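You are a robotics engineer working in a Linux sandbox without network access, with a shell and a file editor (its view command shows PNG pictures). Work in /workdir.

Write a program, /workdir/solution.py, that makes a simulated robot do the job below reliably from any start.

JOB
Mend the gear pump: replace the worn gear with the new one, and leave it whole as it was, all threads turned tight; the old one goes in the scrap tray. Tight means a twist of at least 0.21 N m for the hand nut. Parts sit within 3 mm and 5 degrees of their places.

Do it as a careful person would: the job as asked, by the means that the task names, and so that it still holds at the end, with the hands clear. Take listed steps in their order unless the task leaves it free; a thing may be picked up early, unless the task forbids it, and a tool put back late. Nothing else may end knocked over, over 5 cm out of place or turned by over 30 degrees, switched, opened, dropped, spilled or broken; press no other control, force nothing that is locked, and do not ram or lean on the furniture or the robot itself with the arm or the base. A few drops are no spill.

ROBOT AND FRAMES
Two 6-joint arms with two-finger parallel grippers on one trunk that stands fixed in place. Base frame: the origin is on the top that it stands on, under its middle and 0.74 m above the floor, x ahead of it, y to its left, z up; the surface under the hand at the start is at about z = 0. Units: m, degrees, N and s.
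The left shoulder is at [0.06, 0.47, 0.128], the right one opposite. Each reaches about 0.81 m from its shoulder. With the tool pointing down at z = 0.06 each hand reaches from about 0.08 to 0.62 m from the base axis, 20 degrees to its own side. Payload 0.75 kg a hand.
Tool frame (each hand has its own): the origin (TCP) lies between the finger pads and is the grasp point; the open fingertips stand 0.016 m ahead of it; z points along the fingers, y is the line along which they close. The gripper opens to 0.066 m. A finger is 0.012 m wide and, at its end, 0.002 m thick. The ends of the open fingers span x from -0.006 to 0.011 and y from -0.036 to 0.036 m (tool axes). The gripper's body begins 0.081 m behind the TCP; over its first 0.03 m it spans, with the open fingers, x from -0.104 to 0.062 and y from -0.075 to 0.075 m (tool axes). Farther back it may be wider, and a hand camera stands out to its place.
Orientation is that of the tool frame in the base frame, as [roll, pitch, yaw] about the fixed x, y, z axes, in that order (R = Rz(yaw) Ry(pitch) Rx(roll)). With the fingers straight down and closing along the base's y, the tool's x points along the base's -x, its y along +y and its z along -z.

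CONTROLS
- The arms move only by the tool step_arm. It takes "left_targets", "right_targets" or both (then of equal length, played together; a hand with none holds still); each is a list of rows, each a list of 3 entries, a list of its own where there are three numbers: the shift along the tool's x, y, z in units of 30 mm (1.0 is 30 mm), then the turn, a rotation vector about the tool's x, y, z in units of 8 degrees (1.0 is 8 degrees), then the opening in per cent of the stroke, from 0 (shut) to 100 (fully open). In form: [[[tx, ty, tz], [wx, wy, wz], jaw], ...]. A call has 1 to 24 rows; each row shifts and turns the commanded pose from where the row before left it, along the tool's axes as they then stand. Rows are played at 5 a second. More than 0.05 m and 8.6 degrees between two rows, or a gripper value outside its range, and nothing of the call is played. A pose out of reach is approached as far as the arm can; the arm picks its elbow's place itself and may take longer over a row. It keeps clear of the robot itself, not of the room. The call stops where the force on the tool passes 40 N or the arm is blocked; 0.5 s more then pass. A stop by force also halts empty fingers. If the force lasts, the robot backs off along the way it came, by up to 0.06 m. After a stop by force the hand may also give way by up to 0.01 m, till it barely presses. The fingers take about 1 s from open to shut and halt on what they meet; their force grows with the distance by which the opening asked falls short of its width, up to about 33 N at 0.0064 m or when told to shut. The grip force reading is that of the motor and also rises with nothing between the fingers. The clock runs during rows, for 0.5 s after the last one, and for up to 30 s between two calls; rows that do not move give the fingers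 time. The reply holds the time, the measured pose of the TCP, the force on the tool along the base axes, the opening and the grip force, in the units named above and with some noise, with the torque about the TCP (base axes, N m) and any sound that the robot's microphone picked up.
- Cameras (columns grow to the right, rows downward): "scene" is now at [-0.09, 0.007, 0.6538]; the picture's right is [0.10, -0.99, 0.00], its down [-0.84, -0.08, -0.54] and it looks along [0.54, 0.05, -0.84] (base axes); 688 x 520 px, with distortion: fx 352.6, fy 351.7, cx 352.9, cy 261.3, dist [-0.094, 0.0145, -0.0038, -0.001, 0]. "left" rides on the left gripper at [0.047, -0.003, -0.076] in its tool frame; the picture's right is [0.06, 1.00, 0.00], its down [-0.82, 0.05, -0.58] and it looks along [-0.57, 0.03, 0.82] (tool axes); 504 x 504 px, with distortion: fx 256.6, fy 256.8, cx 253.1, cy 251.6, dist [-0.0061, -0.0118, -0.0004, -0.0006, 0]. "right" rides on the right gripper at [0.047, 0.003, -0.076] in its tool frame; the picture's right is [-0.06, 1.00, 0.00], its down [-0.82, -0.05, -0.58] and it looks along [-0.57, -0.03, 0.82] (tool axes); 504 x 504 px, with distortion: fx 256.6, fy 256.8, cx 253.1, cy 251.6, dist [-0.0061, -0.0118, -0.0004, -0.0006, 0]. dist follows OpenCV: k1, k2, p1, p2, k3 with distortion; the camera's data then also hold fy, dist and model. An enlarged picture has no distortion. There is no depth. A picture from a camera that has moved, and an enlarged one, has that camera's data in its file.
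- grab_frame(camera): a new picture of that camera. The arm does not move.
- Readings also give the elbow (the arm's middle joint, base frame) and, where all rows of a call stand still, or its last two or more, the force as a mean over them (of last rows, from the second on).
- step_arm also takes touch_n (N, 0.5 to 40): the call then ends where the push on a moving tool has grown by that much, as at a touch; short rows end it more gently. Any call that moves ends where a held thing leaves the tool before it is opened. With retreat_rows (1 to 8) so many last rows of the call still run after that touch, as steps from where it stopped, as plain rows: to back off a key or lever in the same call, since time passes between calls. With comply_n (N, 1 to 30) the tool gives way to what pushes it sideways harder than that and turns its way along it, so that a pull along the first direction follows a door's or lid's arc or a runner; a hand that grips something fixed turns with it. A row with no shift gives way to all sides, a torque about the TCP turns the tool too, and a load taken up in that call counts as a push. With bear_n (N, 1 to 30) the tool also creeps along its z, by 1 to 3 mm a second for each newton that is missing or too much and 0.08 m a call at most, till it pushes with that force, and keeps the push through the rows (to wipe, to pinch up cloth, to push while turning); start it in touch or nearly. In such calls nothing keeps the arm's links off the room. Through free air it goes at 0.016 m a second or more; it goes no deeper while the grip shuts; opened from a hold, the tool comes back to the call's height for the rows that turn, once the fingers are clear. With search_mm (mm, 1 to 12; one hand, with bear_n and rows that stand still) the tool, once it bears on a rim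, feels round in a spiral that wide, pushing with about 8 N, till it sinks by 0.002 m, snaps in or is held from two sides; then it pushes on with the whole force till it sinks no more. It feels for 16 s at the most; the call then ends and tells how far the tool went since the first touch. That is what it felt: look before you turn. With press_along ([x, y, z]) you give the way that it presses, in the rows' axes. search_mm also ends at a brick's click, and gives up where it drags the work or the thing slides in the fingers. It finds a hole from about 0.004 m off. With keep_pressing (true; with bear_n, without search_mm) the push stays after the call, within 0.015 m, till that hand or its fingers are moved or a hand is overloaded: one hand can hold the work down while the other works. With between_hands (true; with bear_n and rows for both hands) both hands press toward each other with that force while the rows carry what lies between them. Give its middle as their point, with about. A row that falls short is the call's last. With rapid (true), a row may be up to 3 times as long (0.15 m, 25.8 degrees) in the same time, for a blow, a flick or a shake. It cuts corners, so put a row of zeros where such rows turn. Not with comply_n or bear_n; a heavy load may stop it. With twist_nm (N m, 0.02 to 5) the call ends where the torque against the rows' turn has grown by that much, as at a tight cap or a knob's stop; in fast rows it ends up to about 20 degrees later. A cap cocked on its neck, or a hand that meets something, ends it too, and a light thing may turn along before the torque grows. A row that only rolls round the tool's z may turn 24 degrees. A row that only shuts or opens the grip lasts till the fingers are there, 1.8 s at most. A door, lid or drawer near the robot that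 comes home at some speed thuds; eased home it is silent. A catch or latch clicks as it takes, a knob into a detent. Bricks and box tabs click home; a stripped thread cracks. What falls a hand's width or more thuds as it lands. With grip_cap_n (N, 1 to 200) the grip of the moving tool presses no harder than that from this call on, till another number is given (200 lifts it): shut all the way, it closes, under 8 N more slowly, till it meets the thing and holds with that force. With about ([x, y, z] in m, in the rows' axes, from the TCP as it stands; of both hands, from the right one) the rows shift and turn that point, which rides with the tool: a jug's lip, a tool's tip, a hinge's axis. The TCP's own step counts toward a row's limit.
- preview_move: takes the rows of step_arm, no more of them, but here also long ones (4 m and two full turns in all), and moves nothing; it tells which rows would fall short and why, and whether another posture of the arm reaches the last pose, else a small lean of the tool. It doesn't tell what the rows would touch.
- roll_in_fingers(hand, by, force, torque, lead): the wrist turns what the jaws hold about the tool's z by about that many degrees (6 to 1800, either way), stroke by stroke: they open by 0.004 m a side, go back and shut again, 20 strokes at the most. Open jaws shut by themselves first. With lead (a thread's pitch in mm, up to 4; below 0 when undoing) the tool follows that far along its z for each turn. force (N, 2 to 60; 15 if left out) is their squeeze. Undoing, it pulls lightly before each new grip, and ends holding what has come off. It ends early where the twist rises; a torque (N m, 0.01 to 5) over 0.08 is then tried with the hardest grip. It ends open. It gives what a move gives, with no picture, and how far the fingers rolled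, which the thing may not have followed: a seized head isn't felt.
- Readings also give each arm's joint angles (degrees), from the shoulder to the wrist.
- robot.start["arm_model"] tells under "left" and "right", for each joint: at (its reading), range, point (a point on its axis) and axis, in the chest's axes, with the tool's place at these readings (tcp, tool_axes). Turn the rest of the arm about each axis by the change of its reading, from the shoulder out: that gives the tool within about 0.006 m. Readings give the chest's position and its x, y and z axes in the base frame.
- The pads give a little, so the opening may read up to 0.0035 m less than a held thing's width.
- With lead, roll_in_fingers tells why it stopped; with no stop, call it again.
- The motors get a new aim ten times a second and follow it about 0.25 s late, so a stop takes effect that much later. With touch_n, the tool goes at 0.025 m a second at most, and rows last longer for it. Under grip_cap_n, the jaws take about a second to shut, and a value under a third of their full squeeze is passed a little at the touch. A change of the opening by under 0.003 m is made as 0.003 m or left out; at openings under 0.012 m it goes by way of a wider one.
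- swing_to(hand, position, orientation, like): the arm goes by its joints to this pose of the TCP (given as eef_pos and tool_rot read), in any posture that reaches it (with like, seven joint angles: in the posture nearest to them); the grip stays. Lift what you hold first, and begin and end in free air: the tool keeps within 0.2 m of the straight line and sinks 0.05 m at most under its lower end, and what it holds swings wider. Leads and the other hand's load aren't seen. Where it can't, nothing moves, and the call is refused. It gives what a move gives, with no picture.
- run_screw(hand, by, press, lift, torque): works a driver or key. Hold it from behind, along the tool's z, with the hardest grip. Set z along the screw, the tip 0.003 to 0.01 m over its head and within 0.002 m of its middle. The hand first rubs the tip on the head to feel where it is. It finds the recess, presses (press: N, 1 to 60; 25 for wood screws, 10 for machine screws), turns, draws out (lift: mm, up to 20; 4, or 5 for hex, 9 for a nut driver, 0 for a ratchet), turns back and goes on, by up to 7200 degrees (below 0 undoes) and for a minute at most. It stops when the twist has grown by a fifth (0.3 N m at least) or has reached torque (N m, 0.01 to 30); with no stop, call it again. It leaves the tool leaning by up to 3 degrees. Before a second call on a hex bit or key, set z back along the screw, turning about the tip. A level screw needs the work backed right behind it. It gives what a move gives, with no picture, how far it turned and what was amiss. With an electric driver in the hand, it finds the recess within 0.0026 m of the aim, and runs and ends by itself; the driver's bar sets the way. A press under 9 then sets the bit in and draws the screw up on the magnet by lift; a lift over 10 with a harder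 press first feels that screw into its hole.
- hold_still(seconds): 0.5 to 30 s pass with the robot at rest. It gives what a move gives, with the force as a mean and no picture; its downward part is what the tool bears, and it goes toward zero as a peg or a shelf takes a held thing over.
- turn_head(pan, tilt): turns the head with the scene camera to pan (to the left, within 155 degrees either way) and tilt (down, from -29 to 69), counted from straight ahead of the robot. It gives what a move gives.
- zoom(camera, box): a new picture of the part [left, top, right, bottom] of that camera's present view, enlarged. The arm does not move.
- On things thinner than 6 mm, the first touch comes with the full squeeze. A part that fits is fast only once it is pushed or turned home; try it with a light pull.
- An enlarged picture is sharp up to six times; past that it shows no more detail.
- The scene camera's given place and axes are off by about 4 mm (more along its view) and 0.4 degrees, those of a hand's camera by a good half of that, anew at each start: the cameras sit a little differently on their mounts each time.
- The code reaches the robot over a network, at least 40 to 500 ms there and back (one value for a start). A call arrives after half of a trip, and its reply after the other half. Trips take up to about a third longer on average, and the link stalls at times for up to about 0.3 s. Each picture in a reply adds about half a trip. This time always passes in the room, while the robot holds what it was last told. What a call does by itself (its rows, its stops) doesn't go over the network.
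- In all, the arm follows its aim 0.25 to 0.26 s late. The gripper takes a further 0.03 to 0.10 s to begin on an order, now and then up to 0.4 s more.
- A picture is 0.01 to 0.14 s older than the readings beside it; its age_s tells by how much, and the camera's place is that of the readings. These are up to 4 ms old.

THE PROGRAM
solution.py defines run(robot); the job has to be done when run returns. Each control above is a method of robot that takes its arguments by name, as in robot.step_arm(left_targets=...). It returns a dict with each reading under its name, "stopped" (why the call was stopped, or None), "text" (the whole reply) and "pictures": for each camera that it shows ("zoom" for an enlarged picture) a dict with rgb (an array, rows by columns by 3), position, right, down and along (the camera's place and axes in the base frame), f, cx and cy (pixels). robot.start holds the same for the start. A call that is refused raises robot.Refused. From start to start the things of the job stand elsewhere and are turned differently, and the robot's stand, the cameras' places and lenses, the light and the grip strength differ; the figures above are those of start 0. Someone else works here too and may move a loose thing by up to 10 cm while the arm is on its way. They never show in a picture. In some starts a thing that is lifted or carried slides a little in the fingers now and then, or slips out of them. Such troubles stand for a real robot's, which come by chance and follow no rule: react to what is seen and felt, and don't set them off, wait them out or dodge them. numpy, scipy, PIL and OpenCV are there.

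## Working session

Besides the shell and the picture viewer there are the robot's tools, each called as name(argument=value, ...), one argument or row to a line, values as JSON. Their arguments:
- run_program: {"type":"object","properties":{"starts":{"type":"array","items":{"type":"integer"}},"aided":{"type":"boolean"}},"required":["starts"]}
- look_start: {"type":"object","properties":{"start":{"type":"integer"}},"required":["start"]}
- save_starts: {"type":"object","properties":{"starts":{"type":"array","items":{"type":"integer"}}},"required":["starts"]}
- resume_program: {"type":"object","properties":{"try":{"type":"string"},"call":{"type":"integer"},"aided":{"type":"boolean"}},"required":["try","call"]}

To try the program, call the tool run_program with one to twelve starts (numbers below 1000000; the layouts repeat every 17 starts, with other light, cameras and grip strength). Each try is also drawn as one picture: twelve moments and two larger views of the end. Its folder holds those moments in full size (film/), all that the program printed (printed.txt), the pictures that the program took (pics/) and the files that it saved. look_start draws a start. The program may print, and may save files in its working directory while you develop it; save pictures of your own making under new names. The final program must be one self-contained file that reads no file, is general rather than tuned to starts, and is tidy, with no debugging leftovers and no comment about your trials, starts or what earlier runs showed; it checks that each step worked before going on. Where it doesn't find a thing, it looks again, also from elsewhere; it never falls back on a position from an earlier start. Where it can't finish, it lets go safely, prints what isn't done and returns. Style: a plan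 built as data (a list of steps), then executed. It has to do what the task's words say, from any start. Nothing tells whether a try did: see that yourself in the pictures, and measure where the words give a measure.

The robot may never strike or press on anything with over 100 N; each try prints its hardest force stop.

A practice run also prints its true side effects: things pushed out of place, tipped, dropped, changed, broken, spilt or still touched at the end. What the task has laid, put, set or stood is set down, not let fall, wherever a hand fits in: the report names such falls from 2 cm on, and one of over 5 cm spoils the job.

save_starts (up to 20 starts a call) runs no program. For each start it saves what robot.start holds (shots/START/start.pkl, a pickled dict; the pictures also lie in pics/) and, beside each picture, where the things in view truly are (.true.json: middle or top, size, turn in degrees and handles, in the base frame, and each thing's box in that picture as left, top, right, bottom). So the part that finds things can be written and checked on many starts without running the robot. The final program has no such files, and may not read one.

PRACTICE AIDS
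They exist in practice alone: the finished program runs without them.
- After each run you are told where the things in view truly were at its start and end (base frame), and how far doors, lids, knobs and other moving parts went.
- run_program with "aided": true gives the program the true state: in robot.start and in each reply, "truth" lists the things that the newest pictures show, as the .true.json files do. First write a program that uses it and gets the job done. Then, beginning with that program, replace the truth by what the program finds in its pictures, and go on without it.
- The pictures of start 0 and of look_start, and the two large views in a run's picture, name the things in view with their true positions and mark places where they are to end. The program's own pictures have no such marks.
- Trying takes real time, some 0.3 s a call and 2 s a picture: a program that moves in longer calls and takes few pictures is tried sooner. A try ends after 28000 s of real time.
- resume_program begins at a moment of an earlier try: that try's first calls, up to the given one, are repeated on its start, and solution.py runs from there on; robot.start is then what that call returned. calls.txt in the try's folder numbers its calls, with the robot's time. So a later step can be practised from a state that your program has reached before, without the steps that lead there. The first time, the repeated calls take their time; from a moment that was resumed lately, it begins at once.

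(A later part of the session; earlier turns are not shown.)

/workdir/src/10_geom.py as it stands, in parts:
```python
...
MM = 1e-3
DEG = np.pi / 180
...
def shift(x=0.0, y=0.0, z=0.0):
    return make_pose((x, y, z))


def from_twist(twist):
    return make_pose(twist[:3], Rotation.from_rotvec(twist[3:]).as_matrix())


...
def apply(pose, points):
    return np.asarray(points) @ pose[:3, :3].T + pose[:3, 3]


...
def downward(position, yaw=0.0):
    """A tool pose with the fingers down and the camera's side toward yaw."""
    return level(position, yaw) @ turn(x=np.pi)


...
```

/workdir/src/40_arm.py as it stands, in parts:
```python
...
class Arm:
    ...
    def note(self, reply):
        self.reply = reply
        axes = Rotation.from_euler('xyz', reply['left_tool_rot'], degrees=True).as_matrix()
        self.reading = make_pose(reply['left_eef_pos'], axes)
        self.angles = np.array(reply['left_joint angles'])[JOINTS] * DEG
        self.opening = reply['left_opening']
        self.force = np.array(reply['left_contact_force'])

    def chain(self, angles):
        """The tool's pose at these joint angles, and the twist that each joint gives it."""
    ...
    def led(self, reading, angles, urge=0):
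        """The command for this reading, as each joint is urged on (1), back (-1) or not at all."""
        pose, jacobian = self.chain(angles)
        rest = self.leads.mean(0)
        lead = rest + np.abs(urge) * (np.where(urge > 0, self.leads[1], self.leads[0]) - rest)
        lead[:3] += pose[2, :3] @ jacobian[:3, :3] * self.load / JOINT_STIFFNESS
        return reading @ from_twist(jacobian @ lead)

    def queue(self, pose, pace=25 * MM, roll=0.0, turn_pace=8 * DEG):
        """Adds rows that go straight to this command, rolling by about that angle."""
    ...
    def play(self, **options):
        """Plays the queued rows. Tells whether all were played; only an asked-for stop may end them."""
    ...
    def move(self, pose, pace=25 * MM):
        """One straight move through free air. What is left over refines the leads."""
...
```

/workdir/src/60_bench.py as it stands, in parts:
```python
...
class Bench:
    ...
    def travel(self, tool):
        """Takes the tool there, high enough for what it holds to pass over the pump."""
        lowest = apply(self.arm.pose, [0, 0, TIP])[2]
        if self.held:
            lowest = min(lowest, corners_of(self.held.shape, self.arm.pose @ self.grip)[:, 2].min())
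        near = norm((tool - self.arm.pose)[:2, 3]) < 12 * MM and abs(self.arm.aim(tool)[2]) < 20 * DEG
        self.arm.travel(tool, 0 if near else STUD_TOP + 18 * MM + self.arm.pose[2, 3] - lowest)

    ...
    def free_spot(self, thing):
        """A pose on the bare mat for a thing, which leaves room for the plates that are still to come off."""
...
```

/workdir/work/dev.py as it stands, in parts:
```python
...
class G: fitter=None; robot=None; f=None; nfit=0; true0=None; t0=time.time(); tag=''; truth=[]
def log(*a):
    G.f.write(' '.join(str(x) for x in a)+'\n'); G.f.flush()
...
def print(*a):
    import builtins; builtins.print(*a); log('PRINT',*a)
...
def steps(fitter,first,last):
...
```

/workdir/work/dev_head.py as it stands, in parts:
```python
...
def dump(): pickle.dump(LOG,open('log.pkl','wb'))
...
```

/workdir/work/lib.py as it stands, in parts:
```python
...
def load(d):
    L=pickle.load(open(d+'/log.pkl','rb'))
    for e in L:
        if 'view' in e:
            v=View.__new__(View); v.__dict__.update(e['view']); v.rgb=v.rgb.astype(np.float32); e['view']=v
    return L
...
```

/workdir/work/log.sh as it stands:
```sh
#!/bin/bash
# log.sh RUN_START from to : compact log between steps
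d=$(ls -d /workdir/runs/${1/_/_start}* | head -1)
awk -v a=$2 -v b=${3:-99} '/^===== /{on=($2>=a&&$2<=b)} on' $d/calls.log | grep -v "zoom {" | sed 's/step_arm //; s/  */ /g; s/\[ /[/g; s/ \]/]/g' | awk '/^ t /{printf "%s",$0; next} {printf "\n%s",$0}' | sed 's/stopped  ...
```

```bash
cd /workdir && for s in 1 3 7 12; do echo "== $s"; work/log.sh 016_$s 0 99 | grep -E "^[0-9]+ .*rows|STOP" | grep -B1 -A3 STOP | cut -c1-220 | head -48; done
```

```text
== 1
37 {'touch_n': 8} rows 12 d [1.68 2.65 24.71] w [0.08 0.14 -0.7] jaw 0.0 t 92.6 (219) F [-0.3 -0.2 -0.5] M [-0.28 -0.15 0.02] open 28.0 grip 33.2 q5 -36.0 tip [-115.12 -3.17 16.23] yaw -1.0 tilt [0.51 -0.43]
 STOP row 6 (left hand): the force on the tool changed by as much as was asked
38 rows 3 d [-0.26 0.4 -2.01] w [-0.15 -0.31 -0.03] jaw 43.4 t 94.2 (223) F [-5.4 6.2 -3.2] M [-0.25 -0.22 -0.06] open 43.0 grip 0.1 q5 -35.9 tip [-111.65 -0.99 16.89] yaw -0.9 tilt [1.55 0.3]
39 rows 4 d [1.66 -2.39 -46.88] w [0.3 0.04 0.13] jaw 43.4 t 95.8 (226) F [-0.2 0.3 -9.2] M [-0.24 -0.19 0.01] open 43.0 grip 0.1 q5 -35.9 tip [-108.97 0.14 54.68] yaw -0.8 tilt [2.64 0.87]
42 rows 9 d [69.4 -13.94 -69.33] w [-0.08 -0.84 14.52] jaw 35.4 t 100.4 (235) F [9.1 -11.7 2.3] M [0.25 0.16 -0.04] open 35.0 grip 0.0 q5 -57.0 tip [-45.77 -0.02 130.93] yaw -14.8 tilt [1.11 0.84]
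--
78 rows 6 d [-1.28 0.9 -19.4] w [-0.02 -0.42 -0.01] jaw 0.0 t 183.9 (523) F [0.8 -1. -0.3] M [0.13 0.04 -0.05] open 0.0 grip 25.6 q5 164.5 tip [-42.46 1.83 113.3] yaw -153.4 tilt [1.74 0.86]
 STOP row 5 (left hand): the held thing left the tool
79 rows 3 d [-0.07 0.16 -1.43] w [0.2 0.83 0.23] jaw 35.4 t 185.7 (527) F [6.4 -7.2 3.8] M [0.15 0.25 0.01] open 35.0 grip 0.1 q5 164.7 tip [-43.02 1.39 113.02] yaw -153.3 tilt [1.58 0.69]
80 rows 1 d [1.45 -0.22 -7.4] w [0.25 0.75 -0.07] jaw 35.4 t 186.7 (529) F [0.8 -0.9 -9.1] M [-0.28 -0.14 0.01] open 35.0 grip 0.0 q5 164.8 tip [-42.44 2.1 113.09] yaw -153.3 tilt [1.76 0.77]
81 rows 16 d [-3.32 1.31 -31.79] w [-1.75 -2.1 222.1] jaw 35.4 t 190.8 (536) F [1.2 -0.8 -9.1] M [-0.23 -0.22 0.02] open 35.0 grip 0.1 q5 -57.7 tip [-44.38 1.11 143.21] yaw -15.6 tilt [0.44 0.18]
--
91 rows 7 d [-1.64 0.7 -34.74] w [-1.1 -0.83 0.05] jaw 0.0 t 202.0 (565) F [1.1 -1.4 2.6] M [0.29 0.13 -0.01] open 0.0 grip 26.0 q5 -57.5 tip [-43.98 0.61 116.77] yaw -15.2 tilt [-0.69 -0.6]
 STOP row 7 (left hand): the held thing left the tool
== 3
39 {'touch_n': 8} rows 11 d [-0.05 -2.04 23.32] w [0.25 -0.17 -0.08] jaw 0.0 t 87.9 (219) F [-2.6 1.6 -2.2] M [-0.12 -0.38 -0.04] open 28.1 grip 32.7 q5 -64.2 tip [114.73 13.62 9.97] yaw -0.8 tilt [0.23 -0.5]
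 STOP row 9 (left hand): the force on the tool changed by as much as was asked
40 rows 3 d [-0.81 1.13 -1.32] w [-0.42 -0.27 0.04] jaw 43.4 t 89.4 (222) F [-3.7 0.5 -4.8] M [-0.12 -0.34 -0.06] open 42.9 grip 0.2 q5 -64.3 tip [115.48 15.82 10.15] yaw -0.5 tilt [0.33 0.1]
41 rows 4 d [-0.41 3.09 -42.22] w [-0.38 -0.22 -0.3] jaw 43.4 t 90.8 (225) F [-0.1 -1.7 -10.7] M [-0.06 -0.33 -0.03] open 42.9 grip 0.1 q5 -64.8 tip [115.02 14.74 49.93] yaw -0.6 tilt [0.38 0.59]
44 rows 12 d [-158.12 37.16 -79.05] w [0.93 -1.01 14.41] jaw 35.4 t 95.6 (234) F [-6.4 9.8 -5.4] M [-0.22 -0.25 -0.02] open 35.0 grip 0.1 q5 -54.2 tip [-43.72 -3.01 133.28] yaw -14.9 tilt [0.04 0.4]
--
80 {'touch_n': 8} rows 10 d [1.62 2.55 22.34] w [0.22 -0.21 -1.68] jaw 0.0 t 184.2 (478) F [1.4 -2.8 -1.] M [-0.36 0.04 0.04] open 28.7 grip 33.4 q5 -15.9 tip [-131.47 99.59 7.59] yaw -0.6 tilt [-0.2 -0.77]
 STOP row 7 (left hand): the force on the tool changed by as much as was asked
81 rows 3 d [-1.59 -0.24 -4.1] w [-0.34 -0.94 0.13] jaw 43.4 t 185.7 (481) F [2.1 -5.1 -3.2] M [0.23 -0.02 -0.02] open 43.9 grip 0.0 q5 -16.2 tip [-130.91 99.71 7.72] yaw -0.9 tilt [-0.01 -0.76]
82 rows 4 d [-5.23 2.73 -45.84] w [-0.31 -0.92 0.43] jaw 43.4 t 187.2 (485) F [0.1 1.2 -8.5] M [-0.34 -0.08 -0.02] open 43.9 grip 0.0 q5 -16.4 tip [-131.84 100.27 49.64] yaw -1.3 tilt [-0.24 -0.98]
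85 rows 12 d [129.96 101.27 -70.12] w [-0.3 2.45 -1.39] jaw 66.0 t 191.9 (494) F [8.1 -10.4 0.9] M [-0.29 -0.17 0.01] open 65.7 grip 0.1 q5 -43.5 tip [-7.06 0.67 126.72] yaw -0.2 tilt [-0.28 -0.17]
--
101 {'touch_n': 8} rows 12 d [0.49 -2.42 23.56] w [-0.04 0.12 0.48] jaw 0.0 t 210.2 (567) F [-1.1 1.7 -3.5] M [-0.48 -0.19 0.03] open 53.8 grip 33.0 q5 -22.1 tip [-39.23 106.51 2.43] yaw -0.6 tilt [-0.58 0.27]
 STOP row 10 (left hand): the force on the tool changed by as much as was asked
102 rows 3 d [-1.38 0.45 -1.82] w [-0.43 -0.82 -0.04] jaw 66.0 t 211.7 (572) F [3.1 -6.9 -1.3] M [0.32 0.2 0.04] open 65.7 grip 0.0 q5 -21.6 tip [-39.4 105.96 2.43] yaw -0.5 tilt [-0.56 -0.04]
103 rows 5 d [-6.24 4.43 -54.25] w [-0.99 -1.02 -0.33] jaw 66.0 t 213.3 (576) F [-0.2 0.7 -8.8] M [-0.32 -0.15 -0.02] open 65.7 grip 0.1 q5 -21.9 tip [-39.31 105.5 52.6] yaw -0.7 tilt [-1.22 -0.17]
106 rows 10 d [36.29 106.55 -45.09] w [-0.46 2.81 -0.58] jaw 66.0 t 217.8 (585) F [-1.6 0. 4.3] M [0.22 0.28 0.07] open 65.7 grip 0.0 q5 -43.4 tip [-5.44 1.09 111.75] yaw -0.0 tilt [-0.95 -0.78]
--
123 {'touch_n': 8} rows 11 d [1.83 -1.02 23.28] w [0.12 0.01 0.07] jaw 0.0 t 238.4 (664) F [-2.2 3.9 -4.2] M [-0.5 -0.17 0.03] open 50.8 grip 32.8 q5 -26.3 tip [-167.17 15.76 -0.5] yaw -0.1 tilt [-0.46 -0.02]
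 STOP row 10 (left hand): the force on the tool changed by as much as was asked
124 rows 3 d [-1.58 -0.01 -3.89] w [-0.51 -0.66 -0.02] jaw 66.0 t 239.9 (669) F [5.1 -7.6 -1.] M [0.32 0.22 0.05] open 66.0 grip 0.1 q5 -26.6 tip [-167.27 15.85 -0.35] yaw -0.3 tilt [-0.56 0.11]
125 rows 4 d [-5.19 3.52 -45.87] w [-0.47 -1.03 0.02] jaw 66.0 t 241.3 (672) F [-1.6 1.1 -9.2] M [-0.27 -0.23 -0.06] open 66.0 grip 0.1 q5 -26.8 tip [-168.08 16.07 38.33] yaw -0.5 tilt [-0.59 0.27]
128 rows 12 d [165.12 15.77 -51.39] w [-0.37 2.39 -0.26] jaw 66.0 t 246.1 (681) F [2.2 -4.5 5.2] M [0.21 0.25 0.06] open 66.0 grip 0.0 q5 -43.7 tip [-5.46 -0.85 102.38] yaw 0.3 tilt [-1.05 -0.29]
--
143 {'touch_n': 8} rows 11 d [1.45 -0.59 23.26] w [0.18 0.03 0.01] jaw 0.0 t 264.5 (743) F [-2. 1.7 -1.5] M [-0.47 -0.05 0.] open 47.9 grip 32.7 q5 -0.7 tip [-7.42 193.97 3.64] yaw -0.2 tilt [-1.02 -0.27]
 STOP row 9 (left hand): the force on the tool changed by as much as was asked
144 rows 3 d [-1.14 -0.09 -1.05] w [-0.2 -0.66 0.03] jaw 66.0 t 266.0 (747) F [-1.5 -3.6 -1.6] M [0.06 -0.08 -0.05] open 65.7 grip 0.1 q5 -0.9 tip [-6.57 193.9 3.68] yaw -0.3 tilt [-0.82 -0.26]
145 rows 4 d [-6.06 1.51 -40.51] w [-0.15 -1.09 -0.01] jaw 66.0 t 267.5 (749) F [-1.5 -0.8 -9.3] M [-0.33 -0.08 -0.04] open 65.7 grip 0.0 q5 -1.6 tip [-5.09 193.39 41.93] yaw -0.5 tilt [-1.03 -0.09]
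148 rows 13 d [6.66 195.48 -58.68] w [-1.83 3.87 -0.52] jaw 66.0 t 272.4 (758) F [-5.4 5.1 0.6] M [0.27 0.29 0.02] open 65.7 grip 0.0 q5 -43.8 tip [1.51 1.63 109.94] yaw 0.3 tilt [0.13 0.14]
--
177 {'touch_n': 8} rows 8 d [-0.35 -1.34 22.36] w [0.35 -0.55 0.63] jaw 0.0 t 301.4 (840) F [-2.6 4.1 -1.6] M [-0.27 -0.28 -0.05] open 10.6 grip 33.2 q5 -50.0 tip [-185.72 -96.66 40.74] yaw -13.4 tilt [1.36 0.68]
 STOP row 4 (left hand): the force on the tool changed by as much as was asked
178 rows 3 d [-2.07 0.94 -4.45] w [-0.83 -0.49 -0.] jaw 34.0 t 303.0 (844) F [-1.8 3.1 -2.6] M [0.05 -0.08 -0.05] open 33.7 grip 0.1 q5 -50.2 tip [-185.16 -95.28 41.52] yaw -13.6 tilt [1.61 0.94]
179 rows 4 d [-0.94 2.37 -55.19] w [-0.63 -0.54 0.11] jaw 34.0 t 304.5 (848) F [-0.4 3. -8.6] M [-0.32 -0.1 0.02] open 33.7 grip 0.0 q5 -50.6 tip [-185.94 -94.67 85.77] yaw -14.0 tilt [1.8 1.01]
183 rows 12 d [219.77 -62.3 8.45] w [-0.7 0.77 1.9] jaw 26.0 t 309.6 (859) F [5.1 -4.7 4.6] M [0.26 0.24 0.] open 25.7 grip 0.0 q5 -75.6 tip [35.51 -93.24 102.36] yaw -15.5 tilt [-0.6 -0.4]
== 7
39 {'touch_n': 8} rows 11 d [0.13 0.41 23.8] w [-0.17 0.13 -0.25] jaw 0.0 t 86.5 (204) F [-0.5 1.1 -1.] M [-0.21 -0.23 -0.02] open 28.1 grip 33.5 q5 -37.2 tip [-112.67 -26.45 9.26] yaw -0.9 tilt [0.44 0.06]
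 STOP row 8 (left hand): the force on the tool changed by as much as was asked
40 rows 3 d [-0.47 0.25 -2.07] w [-0.09 -0.29 -0.15] jaw 43.4 t 88.1 (208) F [2.3 -3.6 -0.1] M [0.32 0.13 -0.07] open 43.0 grip 0.0 q5 -37.2 tip [-112.36 -26.13 9.37] yaw -0.9 tilt [0.44 0.16]
41 rows 4 d [-2.82 -0.98 -46.15] w [-0.27 -0.88 0.31] jaw 43.4 t 89.5 (211) F [0. -0.2 -8.3] M [-0.17 -0.25 -0.04] open 43.0 grip 0.0 q5 -37.2 tip [-110.88 -25.44 45.91] yaw -0.8 tilt [0.74 0.43]
44 rows 9 d [62.86 -36.06 -76.9] w [0.22 0.15 14.55] jaw 35.4 t 93.5 (218) F [9. -11.2 1.1] M [-0.09 -0.2 0.03] open 34.9 grip 0.0 q5 -54.6 tip [-48.93 -0.75 130.02] yaw -15.1 tilt [-0.02 0.15]
--
80 {'touch_n': 8} rows 11 d [2.18 1.25 23.85] w [-0.07 0.26 -0.88] jaw 0.0 t 175.1 (442) F [-0.9 0.7 0.] M [-0.13 -0.35 -0.02] open 28.4 grip 33.0 q5 -66.9 tip [114.95 7.72 8.84] yaw -0.3 tilt [-0.05 0.12]
 STOP row 8 (left hand): the force on the tool changed by as much as was asked
81 rows 3 d [-0.62 0.89 -0.85] w [-0.28 -0.1 -0.19] jaw 43.4 t 176.6 (445) F [3.4 0.1 -2.8] M [-0.12 -0.13 0.04] open 43.6 grip 0.1 q5 -66.3 tip [115.04 7.9 8.85] yaw 0.2 tilt [-0.06 0.1]
82 rows 4 d [-3.53 2.03 -44.08] w [-0.99 -0.78 -0.14] jaw 43.4 t 178.0 (448) F [0.4 -0.1 -9.9] M [-0.2 -0.26 0.04] open 43.6 grip 0.1 q5 -65.5 tip [116.12 8.54 48.86] yaw 0.9 tilt [0.1 -0.12]
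85 rows 10 d [-119.41 -1.47 -70.15] w [1.92 0.69 0.79] jaw 66.0 t 182.2 (456) F [-7.9 8.4 -5.8] M [-0.16 -0.36 -0.05] open 65.5 grip 0.0 q5 -44.5 tip [-1.13 -0.94 125.52] yaw 0.5 tilt [0.07 -0.05]
--
101 {'touch_n': 8} rows 11 d [1.11 3.28 23.41] w [-0.13 0.05 -0.61] jaw 0.0 t 199.0 (523) F [-3. 1.6 -0.4] M [-0.32 -0.47 0.05] open 53.8 grip 33.5 q5 -24.8 tip [-0.41 112.14 1.19] yaw 1.0 tilt [0.97 1.63]
 STOP row 7 (left hand): the force on the tool changed by as much as was asked
102 rows 3 d [-1.38 0.24 -1.36] w [-0.14 -0.56 -0.06] jaw 66.0 t 200.5 (527) F [-3.2 -4.4 2.2] M [0.02 -0.15 0.08] open 65.0 grip 0.0 q5 -25.0 tip [-0.62 115.57 1.61] yaw 1.3 tilt [0.95 2.42]
103 rows 5 d [-3.97 -5.98 -54.96] w [0.55 -1.18 -0.12] jaw 66.0 t 202.1 (530) F [0.1 -1.1 -11.1] M [-0.29 -0.06 0.03] open 65.9 grip 0.0 q5 -24.3 tip [0.41 115.96 50.84] yaw 1.5 tilt [0.68 2.3]
106 rows 10 d [-5.51 109.81 -56.06] w [-2.25 -0.56 2.12] jaw 66.0 t 206.3 (542) F [-2.7 0.2 4.3] M [0.2 0.29 0.01] open 65.9 grip 0.2 q5 -45.4 tip [-5.04 0.87 109.68] yaw -0.4 tilt [-0.55 0.24]
--
122 {'touch_n': 8} rows 11 d [0.14 3.03 24.11] w [-0.61 0.12 0.88] jaw 0.0 t 225.1 (622) F [-0.2 4.6 -2.6] M [-0.48 -0.04 0.07] open 50.9 grip 33.0 q5 -0.6 tip [-1.74 201.95 2.18] yaw -0.6 tilt [-0.23 0.25]
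 STOP row 8 (left hand): the force on the tool changed by as much as was asked
123 rows 3 d [-2.19 -0.06 -1.65] w [-0.02 -0.66 0.04] jaw 66.0 t 226.6 (627) F [-0.2 -1.3 -3.3] M [0. -0.03 -0.02] open 65.9 grip 0.1 q5 -0.4 tip [-1.1 201.59 2.38] yaw -0.6 tilt [0.07 0.13]
124 rows 4 d [-3.45 -2.28 -43.5] w [0.22 -0.8 0.27] jaw 66.0 t 228.0 (630) F [1.1 -0.5 -11.] M [-0.35 -0.02 0.1] open 65.9 grip 0.1 q5 -0.4 tip [-2.24 201.05 41.76] yaw -0.6 tilt [-0.22 -0.06]
127 rows 13 d [-4.72 200.14 -56.83] w [-1.02 -0.38 -0.08] jaw 66.0 t 232.9 (640) F [-0.1 -0.9 6.6] M [0.28 0.14 -0.03] open 65.9 grip 0.2 q5 -44.4 tip [-5.53 -0.45 101.24] yaw -0.2 tilt [-0.2 -0.51]
--
143 {'touch_n': 8} rows 9 d [0.98 0.98 22.38] w [-0.24 0.17 0.01] jaw 0.0 t 250.5 (699) F [1.5 -3.3 0.6] M [0.18 0.12 -0.02] open 47.7 grip 32.7 q5 -58.7 tip [-204.47 -21.96 2.32] yaw -29.5 tilt [0.53 0.28]
 STOP row 5 (left hand): the force on the tool changed by as much as was asked
144 rows 3 d [-0.74 2.13 -3.82] w [-0.68 -0.38 0.03] jaw 66.0 t 252.0 (703) F [1. -0.1 -1.1] M [0.2 0.19 0.03] open 65.7 grip 0.1 q5 -58.7 tip [-204.71 -22.05 2.43] yaw -29.5 tilt [0.44 0.32]
145 rows 4 d [-3.33 1.39 -44.41] w [-0.68 -0.66 0.25] jaw 66.0 t 253.4 (706) F [-0.3 0.2 -8.6] M [-0.25 -0.25 0.02] open 65.7 grip 0.0 q5 -58.7 tip [-204.16 -22.58 36.48] yaw -29.3 tilt [0.5 0.47]
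148 rows 13 d [185.95 -80.78 -66.15] w [-0.25 -0.15 -29.42] jaw 66.0 t 258.2 (716) F [8.5 -10. 3.1] M [0.28 0.21 -0.06] open 65.7 grip 0.0 q5 -46.2 tip [-0.57 -0.6 112.74] yaw -0.5 tilt [-0.51 -0.09]
--
182 {'touch_n': 8} rows 11 d [0.86 -1.49 24.13] w [0. 0.18 0.39] jaw 0.0 t 291.0 (806) F [-0.3 2.6 -2.1] M [-0.35 -0.02 0.04] open 10.6 grip 32.9 q5 -12.7 tip [-172.43 107.48 41.37] yaw 1.4 tilt [-1.11 -0.4]
 STOP row 9 (left hand): the force on the tool changed by as much as was asked
183 rows 3 d [-1.03 0.47 -2.05] w [-0.23 -0.37 0.16] jaw 34.0 t 292.7 (810) F [-1.6 5.4 -2.8] M [-0.33 0.01 0.1] open 33.7 grip 0.0 q5 -12.7 tip [-170.8 107.14 41.68] yaw 1.3 tilt [-0.6 -0.49]
184 rows 4 d [-2.75 -1.25 -53.49] w [-0.22 -0.72 0.51] jaw 34.0 t 294.1 (812) F [0.6 0.2 -9.6] M [-0.33 0.02 0.03] open 33.7 grip 0.1 q5 -12.9 tip [-170.62 106.5 86.21] yaw 1.2 tilt [-0.02 -0.5]
188 rows 14 d [251.24 102.31 -1.21] w [-0.02 0.64 -28.74] jaw 26.0 t 299.4 (823) F [-1.4 -0.3 6.] M [0.25 0.17 -0.04] open 25.7 grip 0.0 q5 -23.5 tip [103.2 69.73 97.87] yaw 29.7 tilt [-0.57 -0.83]
== 12
37 {'touch_n': 8} rows 12 d [-1.6 -1.66 24.82] w [0.47 -0.37 -0.02] jaw 0.0 t 95.0 (232) F [0.7 -1.4 -2.] M [-0.36 -0.41 0.01] open 27.9 grip 33.2 q5 -46.3 tip [111.39 -3.12 8.47] yaw 1.1 tilt [-0.56 0.36]
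 STOP row 9 (left hand): the force on the tool changed by as much as was asked
38 rows 3 d [-0.85 0.7 -1.16] w [-0.26 -0.38 -0.01] jaw 43.4 t 96.6 (237) F [2.6 -3.7 -1.8] M [0.01 -0.13 -0.03] open 43.0 grip 0.0 q5 -46.8 tip [112.59 -1.74 8.76] yaw 0.6 tilt [-0.29 0.77]
39 rows 4 d [1.43 2.66 -44.01] w [-0.64 0.02 -0.09] jaw 43.4 t 98.3 (240) F [-0.9 -1.3 -10.2] M [-0.29 -0.28 0.06] open 43.0 grip 0.1 q5 -47.3 tip [113.62 -0.03 46.78] yaw 0.2 tilt [-0.07 1.21]
42 rows 12 d [-158.28 12.3 -82.87] w [-0.91 0.42 14.47] jaw 35.4 t 103.7 (252) F [-4.1 11.9 -4.3] M [-0.45 -0.14 -0.02] open 35.1 grip 0.1 q5 -39.5 tip [-43.37 1.47 131.88] yaw -14.9 tilt [0.44 0.4]
--
72 rows 6 d [-0.34 -1.07 -19.31] w [-0.12 -0.35 -0.05] jaw 0.0 t 183.6 (472) F [0.8 0.2 1.2] M [0.17 0.18 0.03] open 0.0 grip 24.9 q5 163.2 tip [-44.2 -0.86 110.87] yaw -171.9 tilt [0.32 0.15]
 STOP row 6 (left hand): the held thing left the tool
73 rows 3 d [1.4 -1. -3.42] w [0.37 0.96 -0.22] jaw 35.4 t 185.6 (476) F [3.5 -7.8 1.2] M [0.4 0.14 0.03] open 35.1 grip 0.0 q5 163.2 tip [-45.28 -1.34 110.88] yaw -171.9 tilt [-0.05 -0.02]
74 rows 1 d [1.43 -1.03 -10.99] w [0.39 1.23 -0.14] jaw 35.4 t 186.7 (478) F [0.2 0.1 -8.8] M [-0.37 -0.17 -0.05] open 35.1 grip 0.1 q5 163.5 tip [-45.88 -1.69 116.32] yaw -171.6 tilt [-0.51 -0.28]
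75 rows 15 d [0.71 1.79 -30.] w [-0.1 0.14 202.29] jaw 35.4 t 190.6 (487) F [1.1 -0.6 -8.5] M [-0.42 -0.16 0.02] open 35.1 grip 0.1 q5 -38.7 tip [-45.8 -0.26 146.18] yaw -13.9 tilt [-0.03 0.12]
--
92 {'touch_n': 8} rows 11 d [1.24 0.8 24.36] w [0.5 -0.05 0.25] jaw 0.0 t 212.1 (550) F [-1.1 4.3 -1.5] M [-0.5 -0.06 0.06] open 28.3 grip 32.9 q5 -20.5 tip [-106.68 -4.57 11.12] yaw 0.9 tilt [-0.85 -0.19]
 STOP row 7 (left hand): the force on the tool changed by as much as was asked
93 rows 3 d [-1.93 1.44 -3.42] w [-0.3 -0.69 -0.11] jaw 43.4 t 213.7 (555) F [-4.7 8. -3.4] M [-0.44 -0.27 -0.01] open 43.5 grip 0.1 q5 -20.8 tip [-105.75 -4.43 11.75] yaw 0.8 tilt [-0.57 0.13]
94 rows 4 d [-1.73 4.02 -48.1] w [-0.37 -0.65 -0.39] jaw 43.4 t 215.4 (558) F [-1.9 0.1 -8.6] M [-0.41 -0.18 -0.04] open 43.5 grip 0.0 q5 -21.1 tip [-105.84 -4.97 51.89] yaw 0.7 tilt [-0.26 0.34]
97 rows 10 d [105.56 1.29 -68.77] w [0.13 2.01 0.45] jaw 66.0 t 220.4 (569) F [5.9 -11.7 -0.4] M [-0.44 -0.14 0.02] open 65.9 grip 0.1 q5 -29.0 tip [-6.98 -2.43 128.96] yaw -0.0 tilt [-0.27 0.39]
--
113 {'touch_n': 8} rows 12 d [-1.85 -2.82 24.83] w [0.58 -0.31 -0.14] jaw 0.0 t 243.6 (648) F [-1.7 3. -0.8] M [-0.51 -0.19 -0.06] open 53.8 grip 33.1 q5 -31.3 tip [42.72 131.12 2.34] yaw -30.2 tilt [1.24 -0.56]
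 STOP row 10 (left hand): the force on the tool changed by as much as was asked
114 rows 3 d [-1.47 0.7 -0.81] w [-0.42 -0.64 -0.13] jaw 66.0 t 245.3 (653) F [-0.7 -6.1 0.4] M [0.44 0.07 0.08] open 65.7 grip 0.0 q5 -31.4 tip [42.74 130.86 2.33] yaw -30.2 tilt [1.23 -0.54]
115 rows 5 d [-0.45 4.46 -56.06] w [-0.85 -0.75 -0.2] jaw 66.0 t 247.3 (657) F [-2.6 0.1 -10.1] M [-0.45 -0.08 -0.05] open 65.7 grip 0.1 q5 -32.3 tip [42.21 131.27 51.91] yaw -30.5 tilt [0.28 -0.32]
118 rows 11 d [3.95 139.57 -41.51] w [0.65 1.03 -31.05] jaw 66.0 t 252.6 (668) F [-2.7 2.6 2.9] M [0.37 0.3 0.] open 65.7 grip 0.0 q5 -28.6 tip [-4.1 0.35 108.15] yaw -0.2 tilt [-0.46 -0.29]
--
133 {'touch_n': 8} rows 11 d [0.11 1.78 24.66] w [0.31 0.34 -0.09] jaw 0.0 t 274.3 (749) F [-0.6 2.4 -2.2] M [-0.53 -0.18 -0.05] open 50.8 grip 33.1 q5 26.2 tip [-97.89 112.97 3.41] yaw 30.2 tilt [-0.72 0.24]
 STOP row 8 (left hand): the force on the tool changed by as much as was asked
134 rows 3 d [-2.06 -1.38 -2.67] w [0.29 -0.77 -0.1] jaw 66.0 t 276.0 (754) F [-1.8 0.9 -1.5] M [0.05 -0.05 0.02] open 65.9 grip 0.0 q5 26.1 tip [-97.59 113.97 3.66] yaw 30.3 tilt [-0.6 0.44]
135 rows 4 d [-4.13 0.19 -46.65] w [0.25 -0.87 -0.59] jaw 66.0 t 277.6 (757) F [-0.4 1.6 -9.3] M [-0.42 0.03 0.02] open 65.9 grip 0.0 q5 26.2 tip [-98.23 114.05 43.7] yaw 30.6 tilt [-0.82 0.78]
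138 rows 12 d [54.44 140.94 -42.93] w [-1.38 2.66 30.14] jaw 66.0 t 283.1 (767) F [0.2 -4.3 5.9] M [0.4 0.18 0.07] open 65.9 grip 0.1 q5 -28.4 tip [-5.93 -0.3 101.82] yaw 0.2 tilt [-0.95 -0.13]
--
153 {'touch_n': 8} rows 12 d [2.17 -4.58 24.99] w [0.16 0.1 1.04] jaw 0.0 t 305.8 (844) F [-1.2 1.7 -1.2] M [-0.59 -0.03 -0.06] open 47.7 grip 33.0 q5 17.1 tip [-32.83 226.16 1.18] yaw 0.1 tilt [-0.69 0.8]
 STOP row 10 (left hand): the force on the tool changed by as much as was asked
154 rows 3 d [-1.78 -0.98 -1.54] w [-0.01 -0.75 0.21] jaw 66.0 t 307.5 (850) F [0.9 3.7 -3.6] M [-0.38 0.17 0.11] open 65.7 grip 0.0 q5 17.0 tip [-31.83 225.92 1.26] yaw 0.1 tilt [-0.39 0.72]
155 rows 4 d [-4.12 2.31 -43.7] w [-0.32 -0.88 -0.47] jaw 66.0 t 309.1 (854) F [0.8 0.2 -9.2] M [-0.35 0.2 0.01] open 65.7 grip 0.1 q5 17.1 tip [-30.53 225.12 39.16] yaw -0.2 tilt [-0.5 0.57]
158 rows 14 d [35.79 233.33 -56.56] w [-1.2 3.72 -0.51] jaw 66.0 t 315.0 (866) F [-3.5 5. 1.9] M [0.36 0.31 0.06] open 65.7 grip 0.1 q5 -28.7 tip [0.84 2.58 112.43] yaw -0.2 tilt [0.01 0.04]
```

```bash
cd /workdir && grep -h "STOP" runs/*/calls.log | sed 's/row [0-9]*/row N/' | sort | uniq -c; grep -B2 -A8 "torque grew" runs/015_start5/calls.log | cut -c1-250 | head -60; python3 - <<'E'
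import pickle,glob
for f in sorted(glob.glob('runs/*/log.pkl'))[-12:]:
    try:
        d=pickle.load(open(f,'rb'))
    except Exception as e: print(f,e); continue
    print(f,type(d),len(d))
E
grep -l "commanded" runs/*/printed.txt
```

```text
     29       STOP stopped in row N (left hand): the force on the tool changed by as much as was asked; the commanded pose now lies on the row's line, as far along as the tool got
      1       STOP stopped in row N (left hand): the force on the tool passed its limit at 40 N (the readings are from after the stop); the commanded pose is now the measured one
      3       STOP stopped in row N (left hand): the held thing left the tool; the commanded pose is now the measured one
      1       STOP stopped in row N (left hand): the torque grew by the amount asked; the commanded pose is now the measured one
31 step_arm {'twist_nm': 0.35} rows 16 d [0. 0. 0.] w [  0.   0. 150.] jaw 0.0
      t 40.3 (178) F [-1.8  1.7  0.3] M [-0.05  0.08 -0.48] open 27.9 grip 32.7 q5 55.2 tip [46.45 -1.11 83.47] yaw 109.7 tilt [0.08 0.19]
      STOP stopped in row 15 (left hand): the torque grew by the amount asked; the commanded pose is now the measured one
PRINT t: 40.3
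left_eef_pos: [0.2595, 0.3176, 0.0999]
left_tool_rot: [-179.8, -1.3, -160.5]
left_contact_force: [-1.8, 1.7, 0.3]
left_moment: [-0.05, 0.08, -0.48]
left_opening: 0.0279
left_grasp_force: 32.7
left_joint angles: [36.4, -14.1, 0.0, 130.6, 1.4, 64.1, 55.2]
--
chest axes: [[1.0, 0.0, 0.0], [0.0, 1.0, 0.0], [0.0, 0.0, 1.0]]
head pan, tilt: [31.3, 56.6]
stopped in row 15 (left hand): the torque grew by the amount asked; the commanded pose is now the measured one
32 hold_still {'seconds': 0.5}
      t 41.6 (192) F [-1.1  1.2  0. ] M [-0.11  0.01 -0.35] open 27.9 grip 33.6 q5 55.6 tip [46.45 -1.12 83.47] yaw 110.1 tilt [0.07 0.19]
33 step_arm {'twist_nm': 4} rows 1 d [0. 0. 0.] w [0. 0. 2.] jaw 0.0
      t 42.6 (203) F [ 0.9 -2.3  3.6] M [0.48 0.24 0.11] open 27.9 grip 32.8 q5 55.4 tip [46.51 -1.06 83.46] yaw 110.1 tilt [-0.08  0.35]
34 step_arm {'twist_nm': 4} rows 1 d [0. 0. 0.] w [0. 0. 2.] jaw 0.0
      t 43.6 (213) F [-2.7  2.  -0.3] M [-0.23 -0.1   0.48] open 27.9 grip 33.4 q5 55.2 tip [46.5  -1.07 83.45] yaw 110.0 tilt [-0.17  0.31]
35 step_arm {'twist_nm': 4} rows 1 d [0. 0. 0.] w [0. 0. 2.] jaw 0.0
      t 44.7 (224) F [ 1.5 -2.7  3.8] M [0.32 0.2  0.48] open 27.9 grip 32.6 q5 53.2 tip [46.4  -1.03 83.45] yaw 108.0 tilt [-0.16  0.44]
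runs/009_start3/log.pkl <class 'list'> 51
runs/010_start3/log.pkl <class 'list'> 3
runs/011_start3/log.pkl <class 'list'> 3
runs/012_start3/log.pkl <class 'list'> 49
runs/013_start0/log.pkl <class 'list'> 7
runs/013_start1/log.pkl <class 'list'> 7
runs/013_start2/log.pkl <class 'list'> 7
runs/013_start4/log.pkl <class 'list'> 7
runs/013_start5/log.pkl <class 'list'> 7
runs/013_start6/log.pkl <class 'list'> 7
runs/013_start7/log.pkl <class 'list'> 7
runs/013_start8/log.pkl <class 'list'> 7
runs/009_start3/printed.txt
runs/010_start3/printed.txt
runs/011_start3/printed.txt
runs/015_start5/printed.txt
runs/016_start1/printed.txt
runs/016_start12/printed.txt
```

```bash
cd /workdir
cat > work/j3.py <<'E'
def job(fitter,first):
    arm,bench,robot=fitter.arm,fitter.bench,G.robot
    steps(fitter,0,1)
    data=[]; rng=np.random.default_rng(1)
    def rec(tag): data.append(dict(tag=tag,command=arm.command,reading=arm.reading,angles=arm.angles,F=arm.force,M=np.array(arm.reply['left_moment']),J=arm.chain(arm.angles)[1]))
    def wiggle(tag,n=10):
        base=arm.led(arm.reading,arm.angles)
        for k in range(n):
            arm.queue(base@from_twist(np.r_[rng.normal(0,3,3)*MM,rng.normal(0,.5,3)*DEG])); arm.queue(arm.command); arm.queue(arm.command); arm.queue(arm.command); arm.play(); rec(tag)
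    spot=bench.free_spot(bench.things['left nut'])
    over=downward(apply(spot,[0,0,.06]),np.pi/2)
    bench.travel(over); wiggle('a')
    for rows in ([[[0,0,0],[0,0,0],100]],[[[0,0,-40],[0,0,0],100]]):
        r=robot.preview_move(left_targets=rows); print({k:v for k,v in r.items() if k not in('pictures','truth')})
    goal=arm.led(arm.reading,arm.angles)
    def swing(goal):
        r=robot.swing_to(hand='left',position=goal[:3,3].tolist(),orientation=Rotation.from_matrix(goal[:3,:3]).as_euler('xyz',degrees=True).tolist(),like=arm.reply['left_joint angles'])
        print(r['text']); arm.note(r); arm.command=goal; rec('swing')
    swing(goal); wiggle('b')
    arm.move(shift(z=-30*MM)@over,10*MM)
    start=arm.command; arm.queue(shift(z=-30*MM)@start,2.5*MM); print(arm.play(touch_n=8)); print(arm.reply['text'])
    arm.command=shift(z=arm.reading[2,3]-start[2,3])@start; rec('touch')
    arm.move(over); wiggle('c')
    arm.move(shift(z=-30*MM)@over,10*MM)
    start=arm.command; arm.queue(shift(z=-30*MM)@start,2.5*MM); print(arm.play(touch_n=8))
    arm.move(over); wiggle('d',6)
    swing(arm.led(arm.reading,arm.angles)); wiggle('e')
    bench.travel(bench.pump@downward((0,0,.13),0)); wiggle('f')
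    pickle.dump(data,open('data.pkl','wb'))
E
./mk j3
```

```text
1577 solution.py
```

run_program(
  starts=[1,3],
  aided=true,
)

```text
start 1: the program ran to its end; ended at 119 s after 76 calls; force stops 0; side effects: none; picture: runs/017_start1/film.png
truly, at the start (base frame, m): new gear middle [0.371, 0.276, 0.025], turned -87.0 degrees; wear plate middle [0.26, 0.272, 0.052], turned -90.0 degrees; bearing plate middle [0.26, 0.272, 0.061], turned -90.0 degrees; pump cover middle [0.26, 0.272, 0.077], turned -90.0 degrees; hand nut middle [0.26, 0.318, 0.084], turned -90.0 degrees; hand nut middle [0.26, 0.226, 0.084], turned -90.0 degrees; scrap tray top [0.163, 0.066, 0.004], turned -101.0 degrees; stirrer gland middle [0.262, -0.669, 0.077], turned -90.0 degrees; stem thermometer middle [0.2, -0.669, 0.049], turned -90.0 degrees; leaflet middle [0.539, -0.308, 0.133], turned -90.0 degrees; leaflet middle [0.548, 0.195, 0.133], turned -102.0 degrees; scrap tray middle [0.163, 0.066, 0.018], turned -101.0 degrees; paddle stirrer middle [0.475, -0.765, 0.09], turned -90.0 degrees
truly, at the end (base frame, m): new gear middle [0.371, 0.276, 0.025], turned -87.0 degrees; wear plate middle [0.26, 0.272, 0.052], turned -90.0 degrees; bearing plate middle [0.26, 0.272, 0.061], turned -90.0 degrees; pump cover middle [0.26, 0.272, 0.077], turned -90.0 degrees; hand nut middle [0.26, 0.318, 0.084], turned -90.0 degrees; hand nut middle [0.26, 0.226, 0.084], turned -90.0 degrees; scrap tray top [0.163, 0.066, 0.004], turned -101.0 degrees; scrap tray middle [0.163, 0.066, 0.018], turned -101.0 degrees; leaflet middle [0.548, 0.195, 0.133], turned -102.0 degrees; stirrer gland middle [0.262, -0.669, 0.077], turned -90.0 degrees; stem thermometer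 middle [0.2, -0.669, 0.049], turned -90.0 degrees; centring ring middle [0.226, -0.052, 0.007], turned -90.0 degrees; centring ring middle [0.298, -0.052, 0.007], turned -90.0 degrees; centring ring middle [0.37, -0.052, 0.007], turned -90.0 degrees; leaflet middle [0.539, -0.308, 0.133], turned -90.0 degrees; vent plug middle [0.315, -0.118, 0.024], turned -90.0 degrees
e shoulder); short by 0.882 m and 0.0 degrees; no clear posture reaches the last pose from here)'}
t: 30.4
left_eef_pos: [0.2671, 0.1642, 0.0579]
left_tool_rot: [-178.6, -0.6, 89.5]
left_contact_force: [0.6, -1.2, 2.0]
left_moment: [-0.02, -0.01, -0.04]
left_opening: 0.0661
left_grasp_force: 0.0
left_joint angles: [55.5, 11.1, 0.0, 109.7, 0.9, 60.6, -35.5]
left_elbow: [0.1261, 0.3739, 0.4109]
right_eef_pos: [0.3013, -0.4699, 0.3259]
right_tool_rot: [-179.9, -0.4, 179.9]
right_contact_force: [-1.8, -0.5, -0.2]
right_moment: [0.07, 0.0, 0.05]
right_opening: 0.0661
right_grasp_force: 0.1
right_joint angles: [0.1, -19.1, 0.0, 90.7, -0.1, 108.8, 0.1]
right_elbow: [0.0181, -0.47, 0.4311]
chest position: [-0.0, 0.0001, 0.1281]
chest axes: [[1.0, 0.0, 0.0], [0.0, 1.0, 0.0], [0.0, 0.0, 1.0]]
head pan, tilt: [30.9, 56.5]
False
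t: 50.0
left_eef_pos: [0.2622, 0.1618, 0.0168]
left_tool_rot: [-177.7, -0.9, 89.1]
left_contact_force: [0.1, -0.8, 0.7]
left_moment: [0.02, -0.21, -0.03]
left_opening: 0.0658
left_grasp_force: 0.1
left_joint angles: [56.0, 15.8, 0.0, 112.1, 1.6, 54.2, -36.0]
left_elbow: [0.1379, 0.3551, 0.4012]
right_eef_pos: [0.3014, -0.4699, 0.3259]
right_tool_rot: [-179.9, -0.4, 179.9]
right_contact_force: [1.3, 2.2, 2.0]
right_moment: [0.01, 0.05, -0.05]
right_opening: 0.0661
right_grasp_force: 0.1
right_joint angles: [0.1, -19.1, 0.0, 90.7, -0.1, 108.8, 0.1]
right_elbow: [0.0181, -0.47, 0.4311]
left joints allow a turn about the tool's z of: [140.0, -210.0]
chest position: [-0.0, 0.0001, 0.1281]
chest axes: [[1.0, 0.0, 0.0], [0.0, 1.0, 0.0], [0.0, 0.0, 1.0]]
head pan, tilt: [30.9, 56.5]
stopped in row 5 (left hand): the force on the tool changed by as much as was asked; the commanded pose now lies on the row's line, as far along as the tool got
False
t: 83.9
left_eef_pos: [0.2633, 0.1638, 0.0573]
left_tool_rot: [-178.0, -1.0, 89.6]
left_contact_force: [0.9, -1.5, 3.8]
left_moment: [0.0, -0.03, 0.04]
left_opening: 0.0661
left_grasp_force: 0.1
left_joint angles: [55.9, 11.2, 0.0, 109.6, 1.2, 61.1, -35.2]
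left_elbow: [0.1261, 0.3731, 0.4111]
right_eef_pos: [0.3013, -0.4704, 0.3256]
right_tool_rot: [-179.9, -0.4, 179.8]
right_contact_force: [0.0, -0.8, 0.1]
right_moment: [0.0, 0.0, 0.02]
right_opening: 0.0661
right_grasp_force: 0.1
right_joint angles: [0.0, -19.1, 0.0, 90.8, -0.1, 108.8, 0.1]
right_elbow: [0.0181, -0.47, 0.4311]
chest position: [-0.0, 0.0001, 0.1281]
chest axes: [[1.0, 0.0, 0.0], [0.0, 1.0, 0.0], [0.0, 0.0, 1.0]]
head pan, tilt: [30.9, 56.5]

start 3: the program ran to its end; ended at 108 s after 76 calls; force stops 0; side effects: none; picture: runs/017_start3/film.png
truly, at the start (base frame, m): new gear middle [0.355, 0.317, 0.025], turned 89.0 degrees; wear plate middle [0.26, 0.272, 0.052], turned -90.0 degrees; bearing plate middle [0.26, 0.272, 0.061], turned -90.0 degrees; pump cover middle [0.26, 0.272, 0.077], turned -90.0 degrees; hand nut middle [0.26, 0.318, 0.084], turned -90.0 degrees; hand nut middle [0.26, 0.226, 0.084], turned -90.0 degrees; scrap tray top [0.357, 0.085, 0.004], turned -101.0 degrees; stirrer gland middle [0.262, -0.669, 0.077], turned -90.0 degrees; stem thermometer middle [0.2, -0.669, 0.049], turned -90.0 degrees; leaflet middle [0.539, -0.308, 0.133], turned -90.0 degrees; leaflet middle [0.556, 0.274, 0.133], turned -93.0 degrees
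truly, at the end (base frame, m): new gear middle [0.355, 0.317, 0.025], turned 89.0 degrees; wear plate middle [0.26, 0.272, 0.052], turned -90.0 degrees; bearing plate middle [0.26, 0.272, 0.061], turned -90.0 degrees; pump cover middle [0.26, 0.272, 0.077], turned -90.0 degrees; hand nut middle [0.26, 0.318, 0.084], turned -90.0 degrees; hand nut middle [0.26, 0.226, 0.084], turned -90.0 degrees; scrap tray top [0.357, 0.085, 0.004], turned -101.0 degrees; scrap tray middle [0.357, 0.085, 0.018], turned -101.0 degrees; leaflet middle [0.556, 0.274, 0.133], turned -93.0 degrees; stirrer gland middle [0.262, -0.669, 0.077], turned -90.0 degrees; stem thermometer middle [0.2, -0.669, 0.049], turned -90.0 degrees; centring ring middle [0.226, -0.052, 0.007], turned -90.0 degrees; centring ring middle [0.298, -0.052, 0.007], turned -90.0 degrees; centring ring middle [0.37, -0.052, 0.007], turned -90.0 degrees; leaflet middle [0.539, -0.308, 0.133], turned -90.0 degrees; vent plug middle [0.315, -0.118, 0.024], turned -90.0 degrees
 shoulder); short by 0.842 m and 0.0 degrees; no clear posture reaches the last pose from here)'}
t: 27.2
left_eef_pos: [0.2471, 0.3828, 0.0635]
left_tool_rot: [176.9, 1.4, 88.9]
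left_contact_force: [5.7, -1.0, -0.3]
left_moment: [-0.05, 0.08, 0.01]
left_opening: 0.066
left_grasp_force: 0.0
left_joint angles: [25.0, -21.7, 0.0, 145.3, 0.0, 53.0, -66.2]
left_elbow: [0.01, 0.4931, 0.429]
right_eef_pos: [0.3004, -0.4702, 0.3259]
right_tool_rot: [-179.9, -0.4, -179.9]
right_contact_force: [0.4, 0.7, 0.8]
right_moment: [0.06, 0.02, 0.0]
right_opening: 0.066
right_grasp_force: 0.1
right_joint angles: [0.0, -19.3, 0.0, 90.9, -0.1, 108.8, -0.1]
right_elbow: [0.0172, -0.47, 0.4309]
chest position: [0.0002, -0.0001, 0.1282]
chest axes: [[1.0, 0.0, 0.0], [0.0, 1.0, 0.0], [0.0, 0.0, 1.0]]
head pan, tilt: [31.6, 57.2]
False
t: 45.5
left_eef_pos: [0.2443, 0.3814, 0.0162]
left_tool_rot: [177.9, 0.1, 88.6]
left_contact_force: [-2.1, 1.0, -2.0]
left_moment: [-0.24, -0.47, 0.03]
left_opening: 0.066
left_grasp_force: 0.0
left_joint angles: [26.5, -12.8, 0.0, 149.4, -1.2, 41.5, -64.1]
left_elbow: [0.0521, 0.474, 0.4338]
right_eef_pos: [0.3004, -0.4703, 0.3259]
right_tool_rot: [-179.9, -0.3, -179.9]
right_contact_force: [0.8, 0.4, -0.1]
right_moment: [0.0, -0.01, -0.01]
right_opening: 0.066
right_grasp_force: 0.0
right_joint angles: [0.0, -19.3, 0.0, 90.9, -0.1, 108.8, -0.1]
right_elbow: [0.0172, -0.47, 0.4309]
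left joints allow a turn about the tool's z of: [110.0, -240.0]
chest position: [0.0002, -0.0001, 0.1282]
chest axes: [[1.0, 0.0, 0.0], [0.0, 1.0, 0.0], [0.0, 0.0, 1.0]]
head pan, tilt: [31.6, 57.2]
stopped in row 7 (left hand): the force on the tool changed by as much as was asked; the commanded pose now lies on the row's line, as far along as the tool got
False
t: 76.3
left_eef_pos: [0.2423, 0.3834, 0.0594]
left_tool_rot: [178.3, 0.4, 88.7]
left_contact_force: [2.9, 0.3, 0.7]
left_moment: [-0.08, 0.01, 0.01]
left_opening: 0.066
left_grasp_force: 0.1
left_joint angles: [25.9, -20.8, 0.0, 145.5, -0.6, 53.6, -65.2]
left_elbow: [0.014, 0.492, 0.43]
right_eef_pos: [0.3004, -0.4703, 0.3259]
right_tool_rot: [-179.9, -0.3, -179.9]
right_contact_force: [0.4, 0.0, -0.1]
right_moment: [-0.03, 0.0, -0.01]
right_opening: 0.066
right_grasp_force: 0.0
right_joint angles: [0.0, -19.3, 0.0, 90.9, -0.1, 108.8, -0.1]
right_elbow: [0.0172, -0.47, 0.4309]
chest position: [0.0002, -0.0001, 0.1282]
chest axes: [[1.0, 0.0, 0.0], [0.0, 1.0, 0.0], [0.0, 0.0, 1.0]]
head pan, tilt: [31.6, 57.2]
```

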